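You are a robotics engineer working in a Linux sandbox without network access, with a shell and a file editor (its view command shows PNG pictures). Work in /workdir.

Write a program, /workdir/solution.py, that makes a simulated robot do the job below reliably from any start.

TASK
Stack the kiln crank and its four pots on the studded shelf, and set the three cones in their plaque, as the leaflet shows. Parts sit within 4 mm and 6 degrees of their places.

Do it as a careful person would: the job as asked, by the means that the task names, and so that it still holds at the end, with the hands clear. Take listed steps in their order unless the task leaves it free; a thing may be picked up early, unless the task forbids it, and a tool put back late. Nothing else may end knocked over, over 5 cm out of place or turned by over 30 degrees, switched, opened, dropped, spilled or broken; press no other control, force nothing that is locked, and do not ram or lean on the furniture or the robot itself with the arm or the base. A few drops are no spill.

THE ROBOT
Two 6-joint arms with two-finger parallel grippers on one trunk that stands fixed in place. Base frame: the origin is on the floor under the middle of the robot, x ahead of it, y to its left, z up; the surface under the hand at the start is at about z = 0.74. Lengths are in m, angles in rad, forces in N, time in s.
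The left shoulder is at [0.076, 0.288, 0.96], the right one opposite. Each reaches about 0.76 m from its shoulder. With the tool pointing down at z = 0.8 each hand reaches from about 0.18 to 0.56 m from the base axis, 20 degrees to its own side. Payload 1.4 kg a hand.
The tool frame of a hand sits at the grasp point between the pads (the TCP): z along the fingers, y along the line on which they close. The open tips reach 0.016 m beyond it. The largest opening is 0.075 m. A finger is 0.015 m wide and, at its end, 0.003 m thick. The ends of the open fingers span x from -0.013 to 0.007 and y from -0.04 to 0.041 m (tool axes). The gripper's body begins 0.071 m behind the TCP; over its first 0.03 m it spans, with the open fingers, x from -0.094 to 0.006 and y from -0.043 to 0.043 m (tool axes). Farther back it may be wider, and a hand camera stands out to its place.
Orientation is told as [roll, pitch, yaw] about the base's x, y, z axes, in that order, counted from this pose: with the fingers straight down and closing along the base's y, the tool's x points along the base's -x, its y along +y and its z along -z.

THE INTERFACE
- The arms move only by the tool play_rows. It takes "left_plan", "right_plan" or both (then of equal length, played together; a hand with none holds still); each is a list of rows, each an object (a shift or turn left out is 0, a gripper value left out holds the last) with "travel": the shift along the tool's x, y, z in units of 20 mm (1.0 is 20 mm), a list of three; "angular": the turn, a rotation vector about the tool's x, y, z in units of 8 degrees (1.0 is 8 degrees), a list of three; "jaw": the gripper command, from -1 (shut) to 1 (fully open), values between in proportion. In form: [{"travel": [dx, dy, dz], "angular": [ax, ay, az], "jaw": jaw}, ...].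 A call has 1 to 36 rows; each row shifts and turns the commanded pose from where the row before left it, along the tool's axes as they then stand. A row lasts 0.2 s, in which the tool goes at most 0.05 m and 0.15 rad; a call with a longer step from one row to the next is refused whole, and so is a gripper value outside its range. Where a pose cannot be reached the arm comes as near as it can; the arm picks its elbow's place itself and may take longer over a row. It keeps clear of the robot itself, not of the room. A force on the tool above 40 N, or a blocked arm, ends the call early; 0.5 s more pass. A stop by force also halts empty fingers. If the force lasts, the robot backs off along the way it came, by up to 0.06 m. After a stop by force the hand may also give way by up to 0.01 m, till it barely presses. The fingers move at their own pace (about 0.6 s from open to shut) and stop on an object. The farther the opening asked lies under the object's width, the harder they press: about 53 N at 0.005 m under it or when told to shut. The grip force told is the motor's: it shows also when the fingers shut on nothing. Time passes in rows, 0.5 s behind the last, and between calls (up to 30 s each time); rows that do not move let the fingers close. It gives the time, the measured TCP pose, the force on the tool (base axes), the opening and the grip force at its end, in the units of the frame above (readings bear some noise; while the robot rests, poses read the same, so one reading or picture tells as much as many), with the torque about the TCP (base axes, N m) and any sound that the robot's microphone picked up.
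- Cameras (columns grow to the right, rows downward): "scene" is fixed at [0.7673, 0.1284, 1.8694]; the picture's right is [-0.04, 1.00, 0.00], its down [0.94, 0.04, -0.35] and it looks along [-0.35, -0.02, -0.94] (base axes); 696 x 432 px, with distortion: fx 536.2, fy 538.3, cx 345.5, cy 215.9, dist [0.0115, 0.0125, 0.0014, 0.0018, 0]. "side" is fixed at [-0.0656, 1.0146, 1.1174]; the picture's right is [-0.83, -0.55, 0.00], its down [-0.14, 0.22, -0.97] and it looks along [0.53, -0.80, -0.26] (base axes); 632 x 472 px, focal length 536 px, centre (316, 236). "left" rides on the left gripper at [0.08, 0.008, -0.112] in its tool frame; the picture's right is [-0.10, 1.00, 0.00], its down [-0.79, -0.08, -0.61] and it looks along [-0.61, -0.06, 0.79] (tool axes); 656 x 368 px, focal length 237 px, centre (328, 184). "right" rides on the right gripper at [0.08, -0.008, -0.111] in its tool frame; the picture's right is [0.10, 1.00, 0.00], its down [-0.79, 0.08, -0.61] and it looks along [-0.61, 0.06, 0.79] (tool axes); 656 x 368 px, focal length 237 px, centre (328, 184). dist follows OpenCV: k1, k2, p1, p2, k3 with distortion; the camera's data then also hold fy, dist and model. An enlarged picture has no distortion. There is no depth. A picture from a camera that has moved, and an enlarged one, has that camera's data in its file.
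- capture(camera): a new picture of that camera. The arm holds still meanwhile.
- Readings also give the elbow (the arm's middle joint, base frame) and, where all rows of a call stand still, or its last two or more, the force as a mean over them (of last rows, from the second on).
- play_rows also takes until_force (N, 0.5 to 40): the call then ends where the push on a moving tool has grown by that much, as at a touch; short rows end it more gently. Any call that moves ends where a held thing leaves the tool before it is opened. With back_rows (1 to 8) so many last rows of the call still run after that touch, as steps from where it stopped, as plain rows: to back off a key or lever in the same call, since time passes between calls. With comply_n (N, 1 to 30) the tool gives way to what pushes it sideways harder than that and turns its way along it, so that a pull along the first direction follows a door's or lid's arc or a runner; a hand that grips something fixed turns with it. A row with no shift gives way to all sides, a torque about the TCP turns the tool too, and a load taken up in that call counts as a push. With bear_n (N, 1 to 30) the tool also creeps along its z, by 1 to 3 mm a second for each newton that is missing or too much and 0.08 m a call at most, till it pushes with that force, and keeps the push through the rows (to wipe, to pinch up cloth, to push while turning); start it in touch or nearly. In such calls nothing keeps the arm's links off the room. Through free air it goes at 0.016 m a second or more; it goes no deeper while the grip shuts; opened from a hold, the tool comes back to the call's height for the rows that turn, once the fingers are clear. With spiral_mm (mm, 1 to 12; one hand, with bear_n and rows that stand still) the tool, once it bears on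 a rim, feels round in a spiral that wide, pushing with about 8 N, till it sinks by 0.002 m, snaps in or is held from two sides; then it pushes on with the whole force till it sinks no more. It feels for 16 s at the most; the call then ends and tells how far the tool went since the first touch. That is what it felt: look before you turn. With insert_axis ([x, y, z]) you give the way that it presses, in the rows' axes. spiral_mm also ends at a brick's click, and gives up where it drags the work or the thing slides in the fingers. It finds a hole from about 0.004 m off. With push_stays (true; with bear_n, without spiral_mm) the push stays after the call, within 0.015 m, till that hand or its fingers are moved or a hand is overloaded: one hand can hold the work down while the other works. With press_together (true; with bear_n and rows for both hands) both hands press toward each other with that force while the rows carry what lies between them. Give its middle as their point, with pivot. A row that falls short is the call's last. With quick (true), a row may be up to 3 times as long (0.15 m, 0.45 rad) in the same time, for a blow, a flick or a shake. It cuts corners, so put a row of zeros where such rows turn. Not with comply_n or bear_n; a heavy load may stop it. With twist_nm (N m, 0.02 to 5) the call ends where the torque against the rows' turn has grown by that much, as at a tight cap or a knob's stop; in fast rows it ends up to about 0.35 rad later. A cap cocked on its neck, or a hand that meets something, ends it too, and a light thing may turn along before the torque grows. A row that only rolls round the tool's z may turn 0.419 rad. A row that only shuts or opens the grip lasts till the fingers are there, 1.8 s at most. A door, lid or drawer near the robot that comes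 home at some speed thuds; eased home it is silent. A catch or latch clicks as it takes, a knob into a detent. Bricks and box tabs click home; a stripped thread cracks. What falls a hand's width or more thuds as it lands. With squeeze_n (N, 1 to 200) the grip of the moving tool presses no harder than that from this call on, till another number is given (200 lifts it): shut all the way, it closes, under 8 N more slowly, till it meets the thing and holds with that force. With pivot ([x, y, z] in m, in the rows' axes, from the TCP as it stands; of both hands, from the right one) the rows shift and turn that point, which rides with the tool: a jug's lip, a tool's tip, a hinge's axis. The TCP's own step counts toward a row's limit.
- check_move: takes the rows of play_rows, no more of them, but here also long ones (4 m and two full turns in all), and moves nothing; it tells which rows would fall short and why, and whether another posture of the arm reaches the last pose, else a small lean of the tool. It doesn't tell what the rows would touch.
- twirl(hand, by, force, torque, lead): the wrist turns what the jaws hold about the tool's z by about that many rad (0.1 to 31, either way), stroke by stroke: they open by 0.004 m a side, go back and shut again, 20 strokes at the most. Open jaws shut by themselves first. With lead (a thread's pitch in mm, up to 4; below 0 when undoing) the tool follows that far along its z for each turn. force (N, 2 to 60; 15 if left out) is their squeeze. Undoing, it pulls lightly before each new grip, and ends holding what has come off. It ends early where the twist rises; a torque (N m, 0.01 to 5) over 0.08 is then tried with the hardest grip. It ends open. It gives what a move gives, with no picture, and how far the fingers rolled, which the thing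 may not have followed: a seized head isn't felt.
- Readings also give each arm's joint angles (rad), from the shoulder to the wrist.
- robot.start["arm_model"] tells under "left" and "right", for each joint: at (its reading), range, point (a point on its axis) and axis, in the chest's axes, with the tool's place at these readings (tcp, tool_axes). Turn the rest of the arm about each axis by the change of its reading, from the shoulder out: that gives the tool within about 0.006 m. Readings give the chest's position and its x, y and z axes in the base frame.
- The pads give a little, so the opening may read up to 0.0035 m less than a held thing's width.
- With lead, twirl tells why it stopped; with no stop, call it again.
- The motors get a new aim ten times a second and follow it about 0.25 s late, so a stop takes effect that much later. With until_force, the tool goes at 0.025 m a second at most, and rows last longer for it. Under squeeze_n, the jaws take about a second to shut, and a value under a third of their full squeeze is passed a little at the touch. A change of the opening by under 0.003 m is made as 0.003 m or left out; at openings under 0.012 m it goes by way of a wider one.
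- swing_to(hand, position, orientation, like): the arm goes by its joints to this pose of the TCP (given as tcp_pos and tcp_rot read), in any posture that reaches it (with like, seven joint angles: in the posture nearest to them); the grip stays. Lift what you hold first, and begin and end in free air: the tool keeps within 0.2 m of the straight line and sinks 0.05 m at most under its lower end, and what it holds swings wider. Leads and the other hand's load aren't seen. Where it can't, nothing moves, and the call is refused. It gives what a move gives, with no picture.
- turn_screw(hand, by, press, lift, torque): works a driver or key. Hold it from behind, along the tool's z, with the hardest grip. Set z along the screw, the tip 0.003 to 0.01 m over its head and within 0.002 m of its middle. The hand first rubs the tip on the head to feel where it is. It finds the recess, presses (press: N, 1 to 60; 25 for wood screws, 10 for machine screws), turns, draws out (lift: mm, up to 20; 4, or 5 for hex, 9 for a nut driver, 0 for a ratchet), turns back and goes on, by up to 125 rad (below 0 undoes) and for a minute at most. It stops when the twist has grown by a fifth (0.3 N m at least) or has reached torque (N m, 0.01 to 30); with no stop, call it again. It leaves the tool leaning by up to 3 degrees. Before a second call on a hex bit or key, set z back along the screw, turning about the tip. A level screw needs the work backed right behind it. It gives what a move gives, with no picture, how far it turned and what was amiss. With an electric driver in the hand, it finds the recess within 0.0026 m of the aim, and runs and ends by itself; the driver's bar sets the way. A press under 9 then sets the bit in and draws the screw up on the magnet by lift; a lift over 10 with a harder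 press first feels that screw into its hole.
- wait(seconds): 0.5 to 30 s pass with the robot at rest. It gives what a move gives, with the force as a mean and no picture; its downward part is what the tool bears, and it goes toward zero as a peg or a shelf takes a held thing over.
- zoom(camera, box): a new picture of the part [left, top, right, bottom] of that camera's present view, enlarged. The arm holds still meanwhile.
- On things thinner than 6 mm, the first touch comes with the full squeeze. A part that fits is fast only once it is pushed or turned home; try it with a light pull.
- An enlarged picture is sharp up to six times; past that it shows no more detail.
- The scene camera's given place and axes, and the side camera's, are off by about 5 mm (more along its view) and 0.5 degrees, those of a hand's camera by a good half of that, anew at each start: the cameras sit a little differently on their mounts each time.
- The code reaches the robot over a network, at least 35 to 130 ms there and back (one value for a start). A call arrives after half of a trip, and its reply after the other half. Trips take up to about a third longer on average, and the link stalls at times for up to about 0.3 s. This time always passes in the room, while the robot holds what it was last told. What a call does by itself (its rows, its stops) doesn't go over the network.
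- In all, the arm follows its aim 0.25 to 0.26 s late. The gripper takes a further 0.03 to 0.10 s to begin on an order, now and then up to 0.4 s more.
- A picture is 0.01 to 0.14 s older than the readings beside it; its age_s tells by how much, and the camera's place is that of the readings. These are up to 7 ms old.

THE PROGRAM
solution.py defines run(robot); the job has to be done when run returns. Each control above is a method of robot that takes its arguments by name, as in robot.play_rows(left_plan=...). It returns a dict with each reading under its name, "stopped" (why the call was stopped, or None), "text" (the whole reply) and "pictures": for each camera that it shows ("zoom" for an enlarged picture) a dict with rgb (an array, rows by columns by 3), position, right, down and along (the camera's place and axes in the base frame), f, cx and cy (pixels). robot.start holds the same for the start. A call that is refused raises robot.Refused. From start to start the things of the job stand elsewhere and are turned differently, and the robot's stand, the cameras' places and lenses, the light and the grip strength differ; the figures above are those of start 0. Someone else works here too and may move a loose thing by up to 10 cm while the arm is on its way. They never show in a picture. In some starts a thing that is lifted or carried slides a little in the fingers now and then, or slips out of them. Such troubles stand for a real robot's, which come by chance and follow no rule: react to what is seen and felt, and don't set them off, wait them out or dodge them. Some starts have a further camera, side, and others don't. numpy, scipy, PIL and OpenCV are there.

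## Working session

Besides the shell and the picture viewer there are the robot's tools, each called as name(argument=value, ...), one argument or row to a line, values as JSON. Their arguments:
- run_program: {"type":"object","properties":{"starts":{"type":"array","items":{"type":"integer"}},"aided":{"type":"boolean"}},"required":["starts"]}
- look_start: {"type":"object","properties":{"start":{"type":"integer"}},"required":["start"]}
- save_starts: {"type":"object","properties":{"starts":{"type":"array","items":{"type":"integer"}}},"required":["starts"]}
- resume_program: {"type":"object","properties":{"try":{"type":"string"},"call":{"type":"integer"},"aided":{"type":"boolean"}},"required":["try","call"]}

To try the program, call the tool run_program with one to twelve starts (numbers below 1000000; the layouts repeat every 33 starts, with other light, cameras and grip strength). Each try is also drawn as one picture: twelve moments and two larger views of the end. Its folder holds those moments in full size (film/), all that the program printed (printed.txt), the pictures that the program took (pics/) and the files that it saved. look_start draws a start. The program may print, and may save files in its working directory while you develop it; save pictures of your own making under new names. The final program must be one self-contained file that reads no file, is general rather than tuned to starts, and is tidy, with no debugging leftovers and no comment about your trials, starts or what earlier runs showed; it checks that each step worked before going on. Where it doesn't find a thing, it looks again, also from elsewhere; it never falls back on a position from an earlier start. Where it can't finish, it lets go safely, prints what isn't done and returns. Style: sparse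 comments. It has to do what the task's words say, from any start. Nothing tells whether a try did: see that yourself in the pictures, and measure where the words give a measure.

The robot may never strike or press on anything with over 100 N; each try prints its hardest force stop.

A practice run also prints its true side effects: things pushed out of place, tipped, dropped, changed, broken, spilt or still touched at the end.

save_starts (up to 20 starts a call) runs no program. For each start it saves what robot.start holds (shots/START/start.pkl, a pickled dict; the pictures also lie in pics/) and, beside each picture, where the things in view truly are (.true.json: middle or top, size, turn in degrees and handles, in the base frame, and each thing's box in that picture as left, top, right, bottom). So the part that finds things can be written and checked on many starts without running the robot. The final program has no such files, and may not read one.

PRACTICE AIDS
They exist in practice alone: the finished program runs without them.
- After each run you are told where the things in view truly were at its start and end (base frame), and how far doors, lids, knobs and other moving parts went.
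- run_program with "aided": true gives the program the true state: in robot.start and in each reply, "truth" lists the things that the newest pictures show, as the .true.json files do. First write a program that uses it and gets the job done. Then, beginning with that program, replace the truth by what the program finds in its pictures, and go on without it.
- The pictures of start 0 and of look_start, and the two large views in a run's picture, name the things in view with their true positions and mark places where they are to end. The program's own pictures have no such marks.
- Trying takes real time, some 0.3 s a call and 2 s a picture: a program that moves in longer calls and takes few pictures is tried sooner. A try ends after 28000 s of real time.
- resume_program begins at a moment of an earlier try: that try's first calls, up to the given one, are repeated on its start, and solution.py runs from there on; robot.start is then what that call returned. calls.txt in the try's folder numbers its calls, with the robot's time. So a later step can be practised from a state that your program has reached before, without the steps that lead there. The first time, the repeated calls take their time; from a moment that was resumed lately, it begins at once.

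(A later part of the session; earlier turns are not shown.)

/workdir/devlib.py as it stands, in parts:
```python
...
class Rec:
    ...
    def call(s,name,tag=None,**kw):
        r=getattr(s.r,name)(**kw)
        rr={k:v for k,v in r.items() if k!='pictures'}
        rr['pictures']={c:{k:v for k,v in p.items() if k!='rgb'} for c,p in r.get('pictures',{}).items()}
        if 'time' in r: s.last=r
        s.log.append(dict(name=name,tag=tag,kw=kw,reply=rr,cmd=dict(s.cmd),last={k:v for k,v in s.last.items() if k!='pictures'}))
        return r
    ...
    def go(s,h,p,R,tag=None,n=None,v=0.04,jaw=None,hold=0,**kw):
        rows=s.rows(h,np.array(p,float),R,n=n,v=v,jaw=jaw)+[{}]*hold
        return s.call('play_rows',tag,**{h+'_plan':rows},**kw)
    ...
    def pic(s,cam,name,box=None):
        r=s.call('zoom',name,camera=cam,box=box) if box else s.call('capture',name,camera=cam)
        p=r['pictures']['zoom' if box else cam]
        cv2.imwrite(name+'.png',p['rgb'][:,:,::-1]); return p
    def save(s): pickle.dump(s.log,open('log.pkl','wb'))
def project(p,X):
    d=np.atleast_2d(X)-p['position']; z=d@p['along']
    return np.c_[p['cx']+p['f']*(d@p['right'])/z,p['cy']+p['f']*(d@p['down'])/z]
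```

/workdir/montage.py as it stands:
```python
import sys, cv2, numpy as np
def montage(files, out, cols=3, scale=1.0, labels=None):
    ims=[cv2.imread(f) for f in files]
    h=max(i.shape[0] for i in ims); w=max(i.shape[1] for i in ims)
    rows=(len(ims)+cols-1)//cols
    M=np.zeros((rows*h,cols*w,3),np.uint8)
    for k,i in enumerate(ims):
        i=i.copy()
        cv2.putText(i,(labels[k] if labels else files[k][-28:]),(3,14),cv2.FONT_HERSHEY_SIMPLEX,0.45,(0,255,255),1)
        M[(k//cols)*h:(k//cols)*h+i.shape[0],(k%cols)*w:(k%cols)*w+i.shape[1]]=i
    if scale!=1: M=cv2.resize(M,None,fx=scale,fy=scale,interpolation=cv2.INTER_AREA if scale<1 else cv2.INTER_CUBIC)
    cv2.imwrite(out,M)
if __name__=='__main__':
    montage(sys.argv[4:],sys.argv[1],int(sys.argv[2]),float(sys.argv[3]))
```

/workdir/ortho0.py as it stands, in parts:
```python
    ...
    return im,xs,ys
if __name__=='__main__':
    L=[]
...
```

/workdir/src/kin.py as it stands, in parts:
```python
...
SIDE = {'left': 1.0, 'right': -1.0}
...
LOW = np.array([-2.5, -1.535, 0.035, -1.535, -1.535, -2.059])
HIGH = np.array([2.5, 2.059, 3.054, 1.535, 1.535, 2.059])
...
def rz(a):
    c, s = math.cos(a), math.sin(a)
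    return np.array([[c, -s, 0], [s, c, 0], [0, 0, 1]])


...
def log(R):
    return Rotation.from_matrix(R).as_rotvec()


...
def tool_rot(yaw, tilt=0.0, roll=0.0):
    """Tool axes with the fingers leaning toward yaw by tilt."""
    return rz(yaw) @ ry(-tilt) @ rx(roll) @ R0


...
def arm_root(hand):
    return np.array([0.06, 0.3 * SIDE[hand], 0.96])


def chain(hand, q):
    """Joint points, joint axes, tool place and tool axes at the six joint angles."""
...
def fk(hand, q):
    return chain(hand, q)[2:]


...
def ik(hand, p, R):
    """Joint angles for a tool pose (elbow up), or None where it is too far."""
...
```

View /workdir/tmp/m1.png

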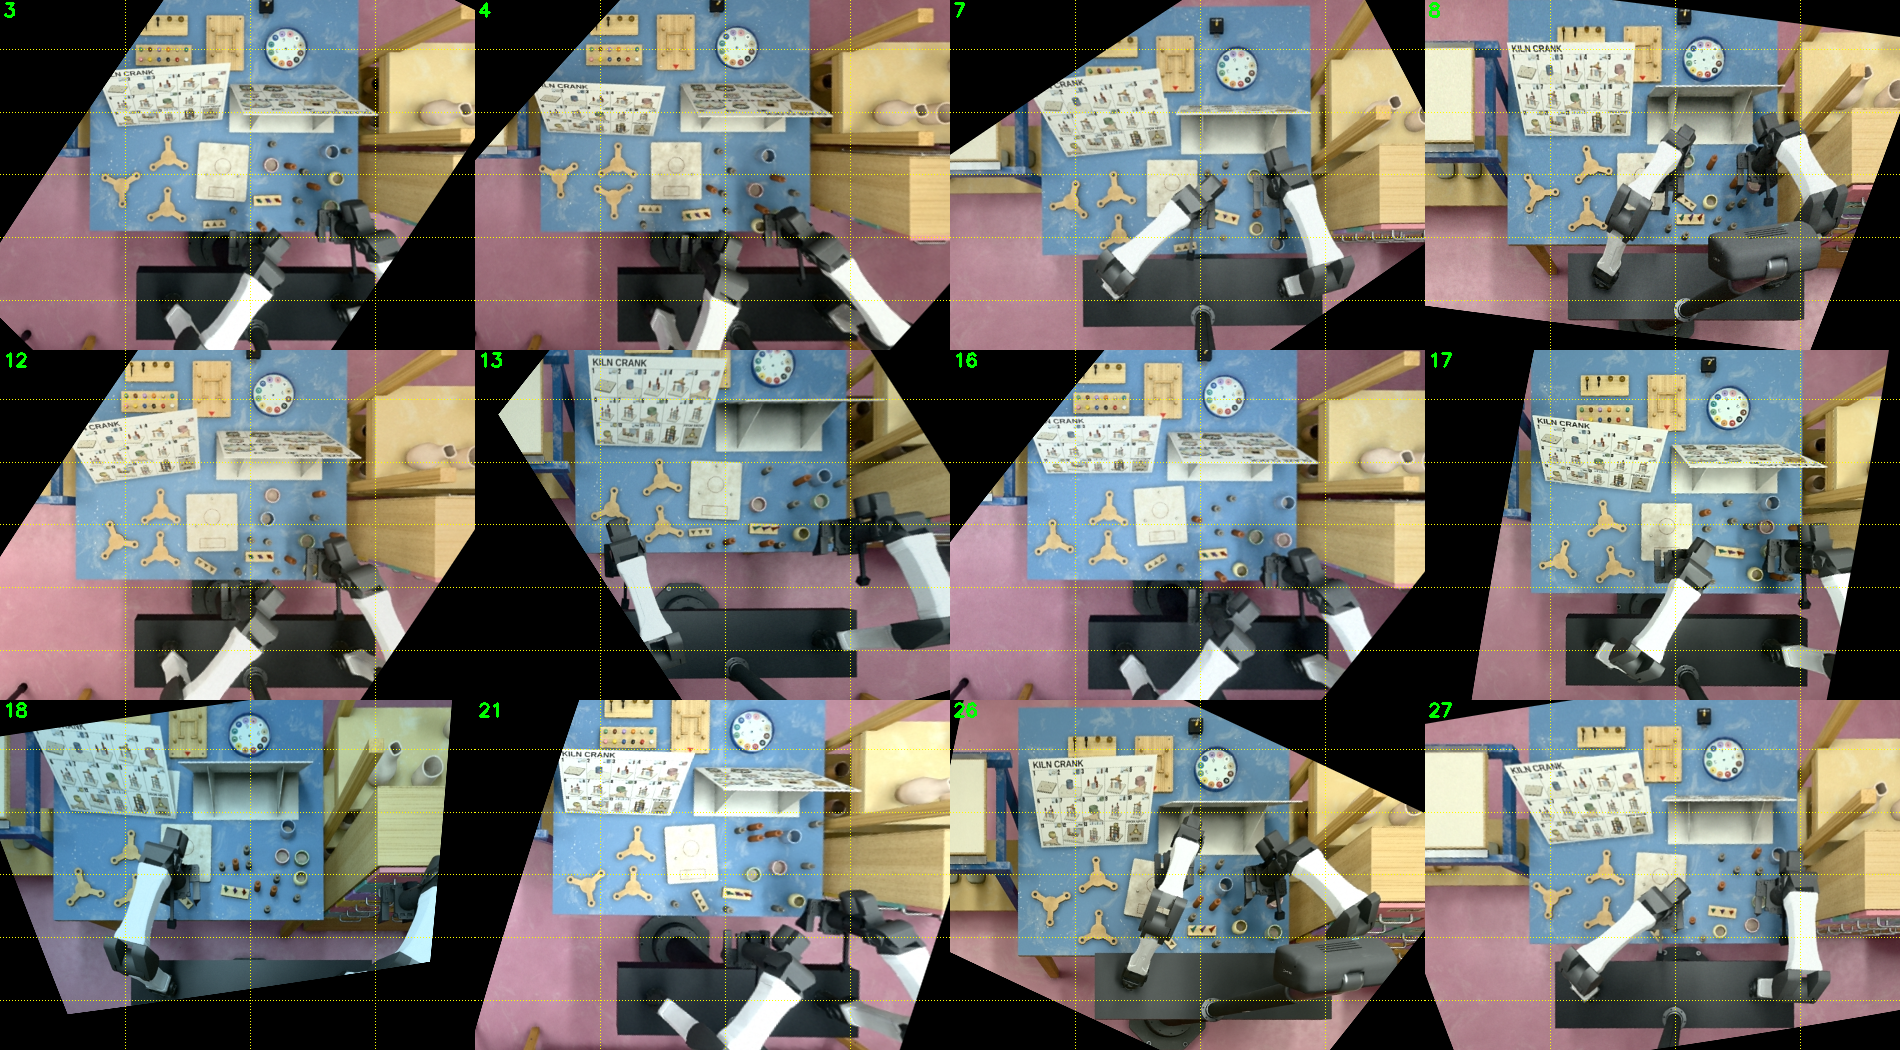

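```bash
cd /workdir; cat >> devlib.py <<'E'
def joint_go(r,h,q,tag=None,jaw=None,step=0.1):
    q0=ik(h,*r.cmd[h]); n=max(1,int(np.ceil(np.abs(q-q0).max()/step)))
    rows=[]
    for i in range(1,n+1): rows+=r.rows(h,*fk(h,q0+(q-q0)*i/n),jaw=jaw)
    for i in range(0,len(rows),36): x=r.call('play_rows',tag,**{h+'_plan':rows[i:i+36]})
    return x
def park(r,h):
    s=SIDE[h]; p=arm_root(h)+rz(s*1.3)@np.array([0.2,0,0.08])
    joint_go(r,h,ik(h,p,tool_rot(s*1.3)))
def zoom_at(r,cam,X,name,k=6,ref=None):
    p=ref or r.start['pictures'][cam]; H,W=r.start['pictures'][cam]['rgb'].shape[:2]
    u,v=project(p,X)[0]; w,hh=W/k,H/k
    l=int(np.clip(u-w/2,0,W-w)); t=int(np.clip(v-hh/2,0,H-hh))
    return r.pic(cam,name,[l,t,int(l+w),int(t+hh)])
E
cat > exp2.py <<'E'
import sys; sys.path.insert(0,'/workdir')
from devlib import *
def run(robot):
    r=Rec(robot); rng=np.random.default_rng(1)
    for h in SIDE: park(r,h)
    r.pic('scene','scene'); r.pic('side','side')
    T=robot.start['truth']; T=T['things'] if isinstance(T,dict) else T
    sh=[t for t in T if 'shelf' in t['name']][0]; c=np.array(sh['centre'])
    k=0
    for dx in (-0.17,0.03):
        for dy in (-0.38,-0.12,0.14,0.38):
            zoom_at(r,'scene',c+[dx,dy,0],'tile%d'%k,k=3.6); k+=1
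    for h in SIDE:
        n=0
        while n<30:
            p=np.array([rng.uniform(c[0]-0.22,c[0]+0.08),c[1]+(rng.uniform(-0.15,0.3) if h=='left' else rng.uniform(-0.4,0.05)),rng.uniform(0.885,0.98)])
            d=p-arm_root(h); az=np.arctan2(d[1],d[0])
            R=tool_rot(az+rng.uniform(-1,1),rng.uniform(-0.15,0.9))
            q=ik(h,p,R)
            if q is None or (q<LOW+0.08).any() or (q>HIGH-0.08).any() or q[2]<0.5: continue
            cam=p+R@[0.08,0,-0.112]; al=R@[-0.61,0,0.79]
            if al[2]>-0.15 or chain(h,q)[0][3][1]<-0.33: continue
            joint_go(r,h,q); r.pic(h,'%s%02d'%(h,n)); n+=1
            if n%3==0:
                for j in range(2):
                    p=p+rng.choice([-1,1],3)*0.004; 
                    if ik(h,p,R) is None: break
                    r.go(h,p,R); r.pic(h,'%s%02d_%d'%(h,n-1,j))
        park(r,h)
    r.save()
E
cp exp2.py solution.py
```

```text
(no output)
```

run_program(
  starts=[0],
  aided=true,
)

```text
start 0: the program ran to its end; ended at 235 s after 214 calls; force stops 1, the hardest at 44 N; side effects: none; picture: runs/006_start0/film.png
truly, at the start (base frame, m): studded kiln shelf middle [0.537, 0.138, 0.752], turned -92.0 degrees; blue sake cup middle [0.566, -0.202, 0.768], turned -83.0 degrees; tall crank pillar middle [0.627, -0.199, 0.785], turned 36.0 degrees; tall crank pillar middle [0.376, -0.079, 0.785], turned 167.0 degrees; tall crank pillar middle [0.359, -0.138, 0.785], turned -26.0 degrees; three-armed setter middle [0.394, 0.339, 0.746], turned -93.0 degrees; pink ramekin middle [0.534, -0.054, 0.755], turned -32.0 degrees; short crank pillar middle [0.306, 0.093, 0.77], turned 108.0 degrees; short crank pillar middle [0.636, -0.016, 0.77], turned 157.0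 degrees; short crank pillar middle [0.468, -0.28, 0.77], turned -80.0 degrees; three-armed setter middle [0.564, 0.336, 0.746], turned -90.0 degrees; green ramekin middle [0.358, -0.235, 0.755], turned -145.0 degrees; short crank pillar middle [0.476, -0.144, 0.77], turned -18.0 degrees; short crank pillar middle [0.386, 0.114, 0.77], turned -47.0 degrees; short crank pillar middle [0.605, -0.118, 0.77], turned -39.0 degrees; three-armed setter middle [0.518, 0.539, 0.746], turned 27.0 degrees
truly, at the end (base frame, m): studded kiln shelf middle [0.537, 0.138, 0.752], turned -92.0 degrees; blue sake cup middle [0.566, -0.202, 0.768], turned -83.0 degrees; tall crank pillar middle [0.627, -0.199, 0.785], turned 36.0 degrees; tall crank pillar middle [0.376, -0.079, 0.785], turned 167.0 degrees; tall crank pillar middle [0.359, -0.138, 0.785], turned -26.0 degrees; three-armed setter middle [0.394, 0.339, 0.746], turned -93.0 degrees; pink ramekin middle [0.534, -0.054, 0.755], turned -32.0 degrees; short crank pillar middle [0.306, 0.093, 0.77], turned 108.0 degrees; short crank pillar middle [0.636, -0.016, 0.77], turned 157.0 degrees; short crank pillar middle [0.468, -0.28, 0.77], turned -80.0 degrees; three-armed setter middle [0.564, 0.336, 0.746], turned -90.0 degrees; green ramekin middle [0.358, -0.235, 0.755], turned -145.0 degrees; short crank pillar middle [0.476, -0.144, 0.77], turned -18.0 degrees; short crank pillar middle [0.386, 0.114, 0.77], turned -47.0 degrees; short crank pillar middle [0.605, -0.118, 0.77], turned -39.0 degrees; three-armed setter middle [0.518, 0.539, 0.746], turned 27.0 degrees
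```

```bash
cd /workdir/runs/006_start0; python3 ../../montage.py ../../tmp/m1.png 3 0.9 scene.png side.png tile0.png tile1.png tile2.png tile4.png tile5.png left03.png right03.png
```

```text
(no output)
```

View /workdir/tmp/m1.png

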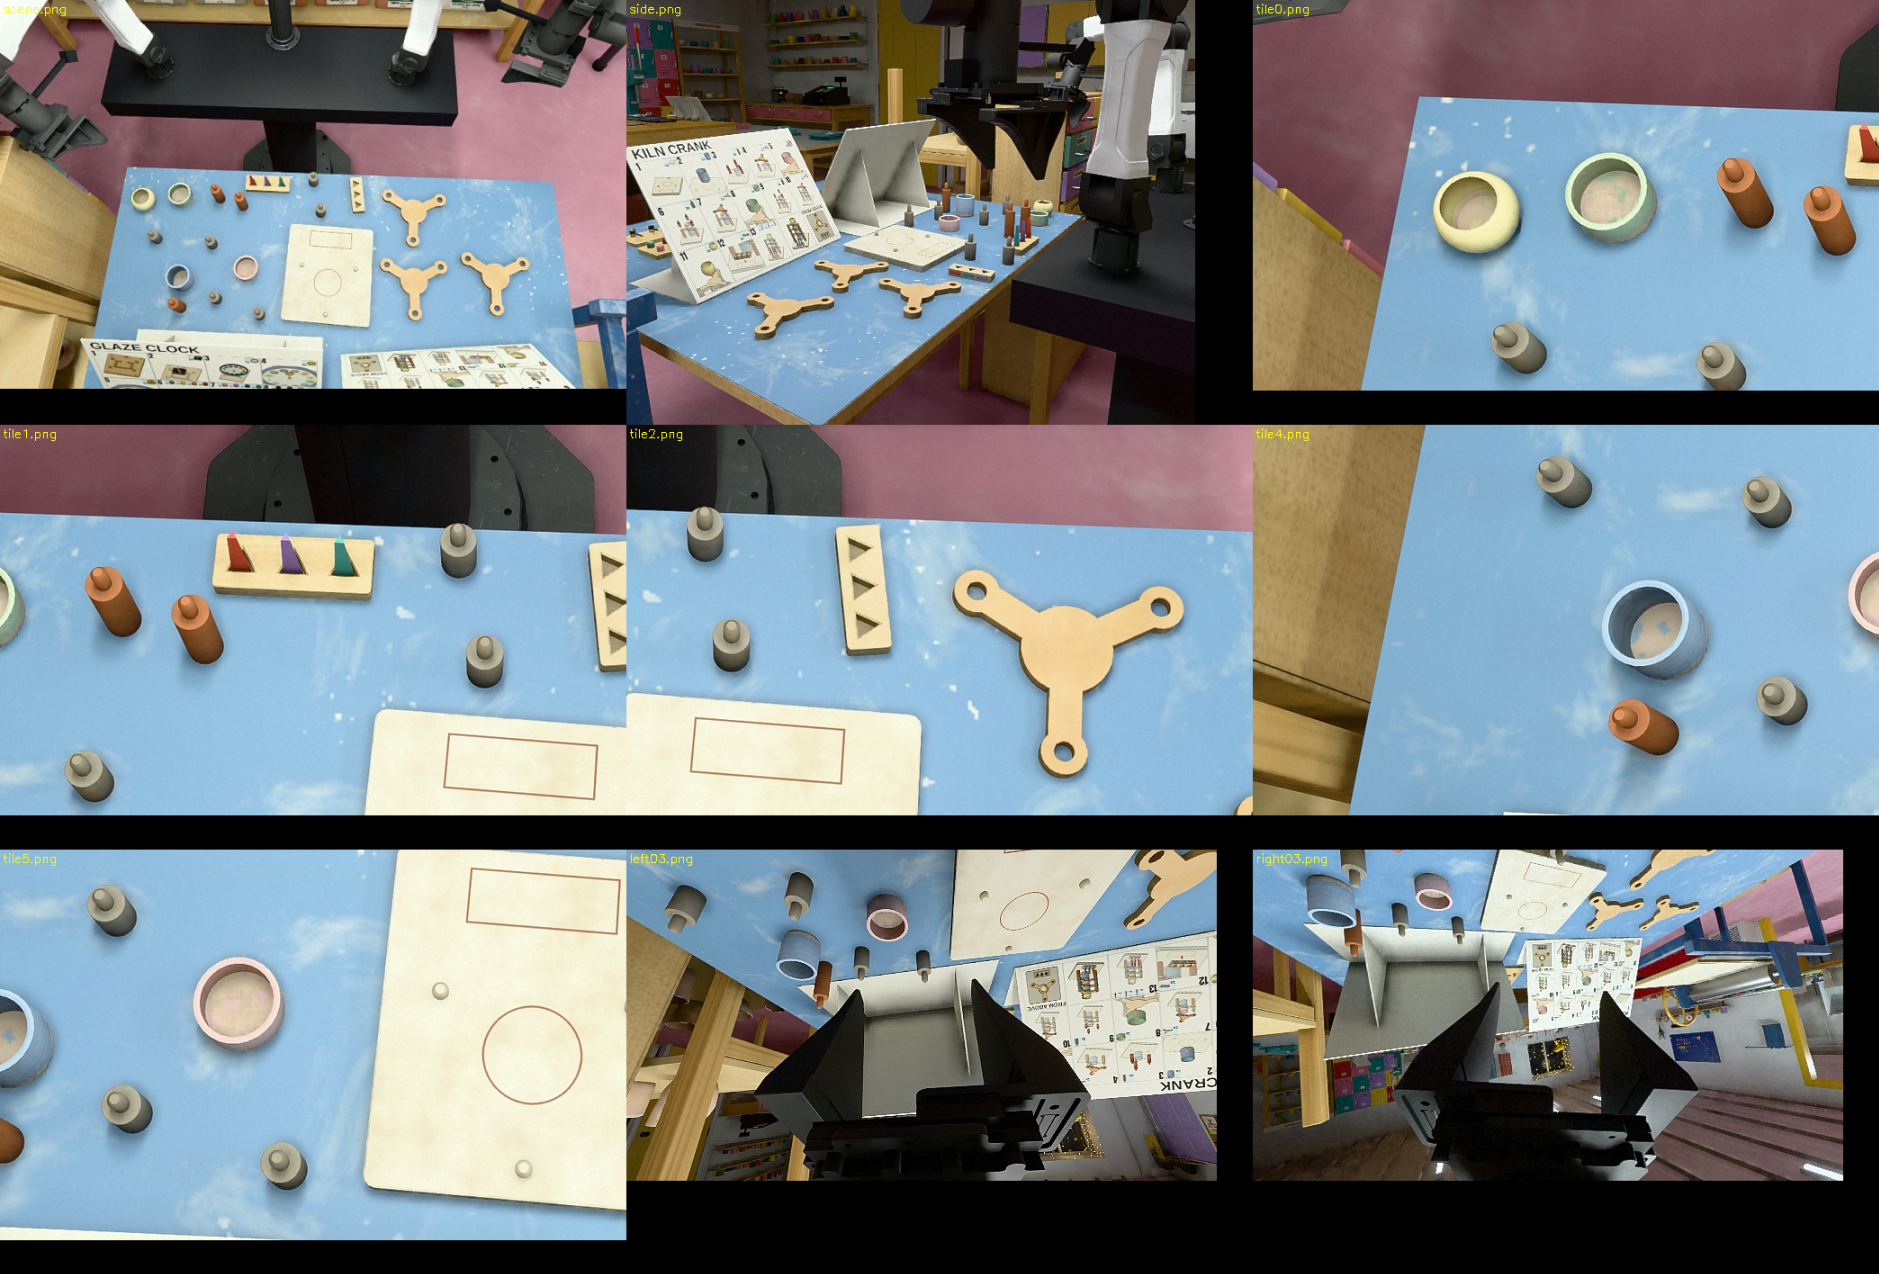

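```bash
cd /workdir; python3 - <<'E'
from devlib import *
L=pickle.load(open('runs/006_start0/log.pkl','rb'))
for i,c in enumerate(L):
    if c['reply'].get('stopped'):
        r=c['reply']; print(i,c['name'],r['stopped'],list(c['kw']),r['right_tcp_pos'],r['right_tcp_rot'],r['right_force'],r['left_tcp_pos'],r['left_force'],c['cmd']['right'][0], L[i+1]['tag'])
        print(r['text'][:400])
for i,c in enumerate(L):
    if c['name']=='play_rows':
        h='left' if 'left_plan' in c['kw'] else 'right'
        e=np.array(c['reply'][h+'_tcp_pos'])-c['cmd'][h][0]
        if np.linalg.norm(e)>0.005: print(i,h,(e*1000).round(0),end='; ')
E
```

```text
1 play_rows stopped in row 12 (right hand): the force on the tool passed its limit at 44 N (the readings are from after the stop); the commanded pose is now the measured one ['right_plan'] [0.3329, -0.3509, 1.0251] [0.471, -0.087, -0.401] [0.0, 2.0, 0.1] [0.1479, 0.4951, 1.0337] [-0.2, -1.4, -1.0] [ 0.1135 -0.4927  1.04  ] scene
time: 7.3
left_tcp_pos: [0.1479, 0.4951, 1.0337]
left_tcp_rot: [0.002, -0.003, 1.204]
left_force: [-0.2, -1.4, -1.0]
left_wrist_torque: [0.03, 0.02, 0.02]
left_width: 0.0749
left_finger_force: 0.0
left_joint angles: [-1.157, -0.038, 0.0, 1.648, 1.527, 1.573, 0.047]
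left_elbow: [0.064, 0.3092, 1.224]
right_tcp_pos: [0.3329, -0.3509, 1.0251]
right_tcp_rot: [0.471, -0.087, -0.401]
right_force: [0.0, 
0 left [35.  2. -6.]; 1 right [219. 142. -15.]; 12 left [ 24. -33.  -5.]; 14 left [-10. -28.  -7.]; 16 left [-11. -30. -10.]; 18 left [-12. -32.  -9.]; 20 left [-11. -31.  -9.]; 22 left [-13. -28.  -5.]; 24 left [ 22. -25.  -6.]; 26 left [ 20. -22.  -6.]; 28 left [ 19. -22.  -6.]; 30 left [ 20. -20.  -8.]; 32 left [ 13. -16.  -7.]; 34 left [ 10. -21.  -7.]; 36 left [ 25. -39.  -4.]; 38 left [ 24. -34. -10.]; 40 left [ 23. -37.  -4.]; 42 left [ 15. -24.  -6.]; 44 left [  2. -22.  -9.]; 46 left [ 12. -37.  -6.]; 48 left [ 12. -37. -10.]; 50 left [ 14. -36.  -8.]; 52 left [ 30. -23.  -6.]; 54 left [ 19. -23.  -8.]; 56 left [ 13. -28.  -7.]; 58 left [ 14. -30.  -5.]; 60 left [ 14. -27.  -6.]; 62 left [-11. -26.  -5.]; 64 left [  9. -27.  -7.]; 66 left [  9. -38.  -5.]; 68 left [  9. -37.  -5.]; 70 left [  9. -39. -11.]; 72 left [  7. -20.  -8.]; 74 left [ 21. -24.  -6.]; 76 left [ 28. -24.  -7.]; 78 left [ 27. -23.  -4.]; 80 left [ 28. -23.  -8.]; 82 left [  8. -17.  -5.]; 84 left [ -6. -42.  -5.]; 86 left [ -2. -35. -10.]; 88 left [ -1. -32.  -8.]; 90 left [ -1. -32.  -8.]; 92 left [  8. -23.  -6.]; 94 left [ 15. -42.  -4.]; 96 left [-14. -22.  -7.]; 98 left [-12. -23.  -6.]; 100 left [-13. -22.  -6.]; 102 left [  7. -20.  -7.]; 104 left [-14. -17.  -6.]; 106 left [ 26. -29.  -7.]; 108 left [ 25. -30.  -4.]; 110 left [ 25. -31.  -5.]; 112 left [34.  5. -6.]; 113 right [-157.  204.  103.]; 115 right [-148.  247.  114.]; 117 right [-70. 317. 125.]; 119 right [-65. 316. 121.]; 121 right [-65. 320. 125.]; 123 right [-78. 232.  92.]; 125 right [-87. 220.  91.]; 127 right [-231.  255.  142.]; 129 right [-236.  251.  140.]; 131 right [-237.  249.  134.];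 133 right [-226.  400.  169.]; 135 right [-417. -185.   39.]; 137 right [-265.  279.  142.]; 139 right [-255.  285.  144.]; 141 right [-262.  282.  141.]; 143 right [-134.   64.   95.]; 145 right [-95. -94. 124.]; 147 right [-138.  146.  199.]; 149 right [-146.  143.  193.]; 151 right [-142.  143.  192.]; 153 right [-86. 221. 228.]; 155 right [-338.  -95.   91.]; 157 right [-144.   64.  160.]; 159 right [-135.   66.  162.]; 161 right [-137.   71.  163.]; 163 right [-102.  -24.  118.]; 165 right [-92. 332. 264.]; 167 right [-329.  -84.   74.]; 169 right [-330.  -91.   72.]; 171 right [-336.  -91.   71.]; 173 right [-118.  296.  247.]; 175 right [ -7. 188. 194.]; 177 right [-252.  -40.   94.]; 179 right [-251.  -33.   97.]; 181 right [-242.  -31.   99.]; 183 right [-177.  247.  225.]; 185 right [-53. 149. 180.]; 187 right [ 55.  91. 149.]; 189 right [ 47.  90. 147.]; 191 right [ 39.  93. 151.]; 193 right [-125.    6.  114.]; 195 right [-246.  279.  243.]; 197 right [ -2. 126. 166.]; 199 right [ -2. 132. 168.]; 201 right [ -8. 132. 168.]; 203 right [ 68.  89. 150.]; 205 right [ 24.  34. 124.]; 207 right [-220.  -30.   97.]; 209 right [-221.  -37.   95.]; 211 right [-216.  -39.   93.]; 213 right [347. 404. 177.]; 
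```

```bash
cd /workdir; python3 - <<'E'
from devlib import *
L=pickle.load(open('runs/006_start0/log.pkl','rb'))
seen=set()
for i,c in enumerate(L):
    t=c['reply']['text']
    for l in t.split('\n'):
        k=l.split(':')[0]
        if k not in c['reply'] and l[:25] not in seen and len(seen)<14:
            seen.add(l[:25]); print(i,l[:420])
print(L[0]['reply'].keys())
h='left';s=1;p=arm_root(h)+rz(s*1.3)@np.array([0.2,0,0.08]);print(ik(h,p,tool_rot(1.3)))
E
head -5 runs/006_start0/calls.txt | cut -c1-200
```

```text
dict_keys(['stopped', 'text', 'time', 'left_tcp_pos', 'left_tcp_rot', 'left_force', 'left_wrist_torque', 'left_width', 'left_finger_force', 'left_joint angles', 'left_elbow', 'left hand out of reach, approached as far as the arm can', 'right_tcp_pos', 'right_tcp_rot', 'right_force', 'right_wrist_torque', 'right_width', 'right_finger_force', 'right_joint angles', 'right_elbow', "left joints allow a turn about the tool's z of", 'chest position', 'chest axes', 'truth', 'pictures'])
[ 1.3    -0.0822  1.6644  1.5593 -0.     -0.    ]
1 4.4 s play_rows
2 7.3 s play_rows
3 7.3 s capture
4 7.4 s capture
5 7.5 s zoom
```

```bash
cd /workdir; python3 - <<'E'
from devlib import *
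L=pickle.load(open('runs/006_start0/log.pkl','rb'))
base=set(L[0]['last'].keys())-{'left hand out of reach, approached as far as the arm can'}
n=0
for i,c in enumerate(L):
    for k,v in c['reply'].items():
        if k not in base and 'joints allow' not in k and n<7: print(i,k,':',str(v)[:330]); n+=1
E
```

```text
0 left hand out of reach, approached as far as the arm can : row 19 (row 19: joint 4 at its end (1 is at the shoulder); short by 0.012 m and 0.035 rad)
0 pictures : {}
1 stops so far : 1, the hardest at 44 N
1 stopped in row 12 (right hand) : the force on the tool passed its limit at 44 N (the readings are from after the stop); the commanded pose is now the measured one
1 pictures : {}
2 taken : 
2 pictures : {'scene': {'position': array([0.7673, 0.1284, 1.8694]), 'right': array([-0.0444,  0.999 ,  0.    ]), 'down': array([ 0.9356,  0.0415, -0.3506]), 'along': array([-0.3502, -0.0156, -0.9365]), 'f': 536.2, 'cx': 345.5, 'cy': 215.9, 'fy': 538.3, 'dist': array([0.0115, 0.0125, 0.0014, 0.0018, 0.    ]), 'model': 'radial', 'age_s': 0.04
```

```bash
cd /workdir
cat > meas0.py <<'E'
from devlib import *
import json
def load(run,name):
    L=load.c.setdefault(run,pickle.load(open(f'{run}/log.pkl','rb')))
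    c=[c for c in L if c['tag']==name][0]; p=dict(list(c['reply']['pictures'].values())[0]); p['rgb']=cv2.imread(f'{run}/{name}.png')[:,:,::-1].copy(); return p,c['last']
load.c={}
def patch(p,c,z,yaw,hx,hy,res=0.00025):
    xs=np.arange(-hx,hx,res); ys=np.arange(hy,-hy,-res); X,Y=np.meshgrid(xs,ys)
    P=np.stack([X,Y,0*X],-1).reshape(-1,3)@rz(yaw).T+[c[0],c[1],z]
    uv=(project(p,P)-0.5).astype('f4').reshape(*X.shape,2)
    im=cv2.remap(p['rgb'][:,:,::-1].copy(),uv[...,0],uv[...,1],cv2.INTER_CUBIC)
    for x in np.arange(-0.2,0.2,0.01):
        j=int(round((x+hx)/res)); i=int(round((hy-x)/res))
        if 0<=j<im.shape[1]: im[::4,j]=(0,0,255) if abs(x)<1e-6 else (0,0,0)
        if 0<=i<im.shape[0]: im[i,::4]=(0,0,255) if abs(x)<1e-6 else (0,0,0)
    return im
if __name__=='__main__':
    R='runs/006_start0'
    def hit(p,u,v,z):
        d=p['along']+p['right']*(u-p['cx'])/p['f']+p['down']*(v-p['cy'])/p['f']; return p['position']+d*(z-p['position'][2])/d[2]
    t1=load(R,'tile1')[0]; t2=load(R,'tile2')[0]; t6=load(R,'tile6')[0];t0=load(R,'tile0')[0]
    print(hit(t1,326,158,0.752),hit(t2,263,184,0.752),hit(t2,489,251,0.752),hit(t0,249,232,0.765))
    cv2.imwrite('tmp/a.png',patch(t1,hit(t1,326,158,0.752),0.752,np.radians(-90),0.1,0.04))
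    cv2.imwrite('tmp/b.png',patch(t2,hit(t2,263,184,0.752),0.752,np.radians(180+3),0.1,0.04))
    cv2.imwrite('tmp/c.png',patch(t2,hit(t2,489,251,0.752),0.752,np.radians(-93),0.1,0.1))
    sh=np.maximum.reduce([patch(t,[0.537,0.138],0.752,np.radians(-92),0.135,0.135,0.000333) for t in (t6,t2,load(R,'tile5')[0])])
    cv2.imwrite('tmp/d.png',sh)
    a,b,c=[cv2.imread(f'tmp/{k}.png') for k in 'abc']
    M=np.zeros((1130,1620,3),'u1'); M[:320,:800]=a[:320,:800]; M[:320,810:1610]=b[:320,:800]; M[325:1125,:800]=c[:800,:800]; M[325:1125,810:1610]=sh[:800,:800]; cv2.imwrite('tmp/m1.png',M)
E
python3 meas0.py
```

```text
[0.3271 0.0007 0.752 ] [0.3465 0.2238 0.752 ] [0.3838 0.3614 0.752 ] [ 0.3823 -0.2977  0.765 ]
```

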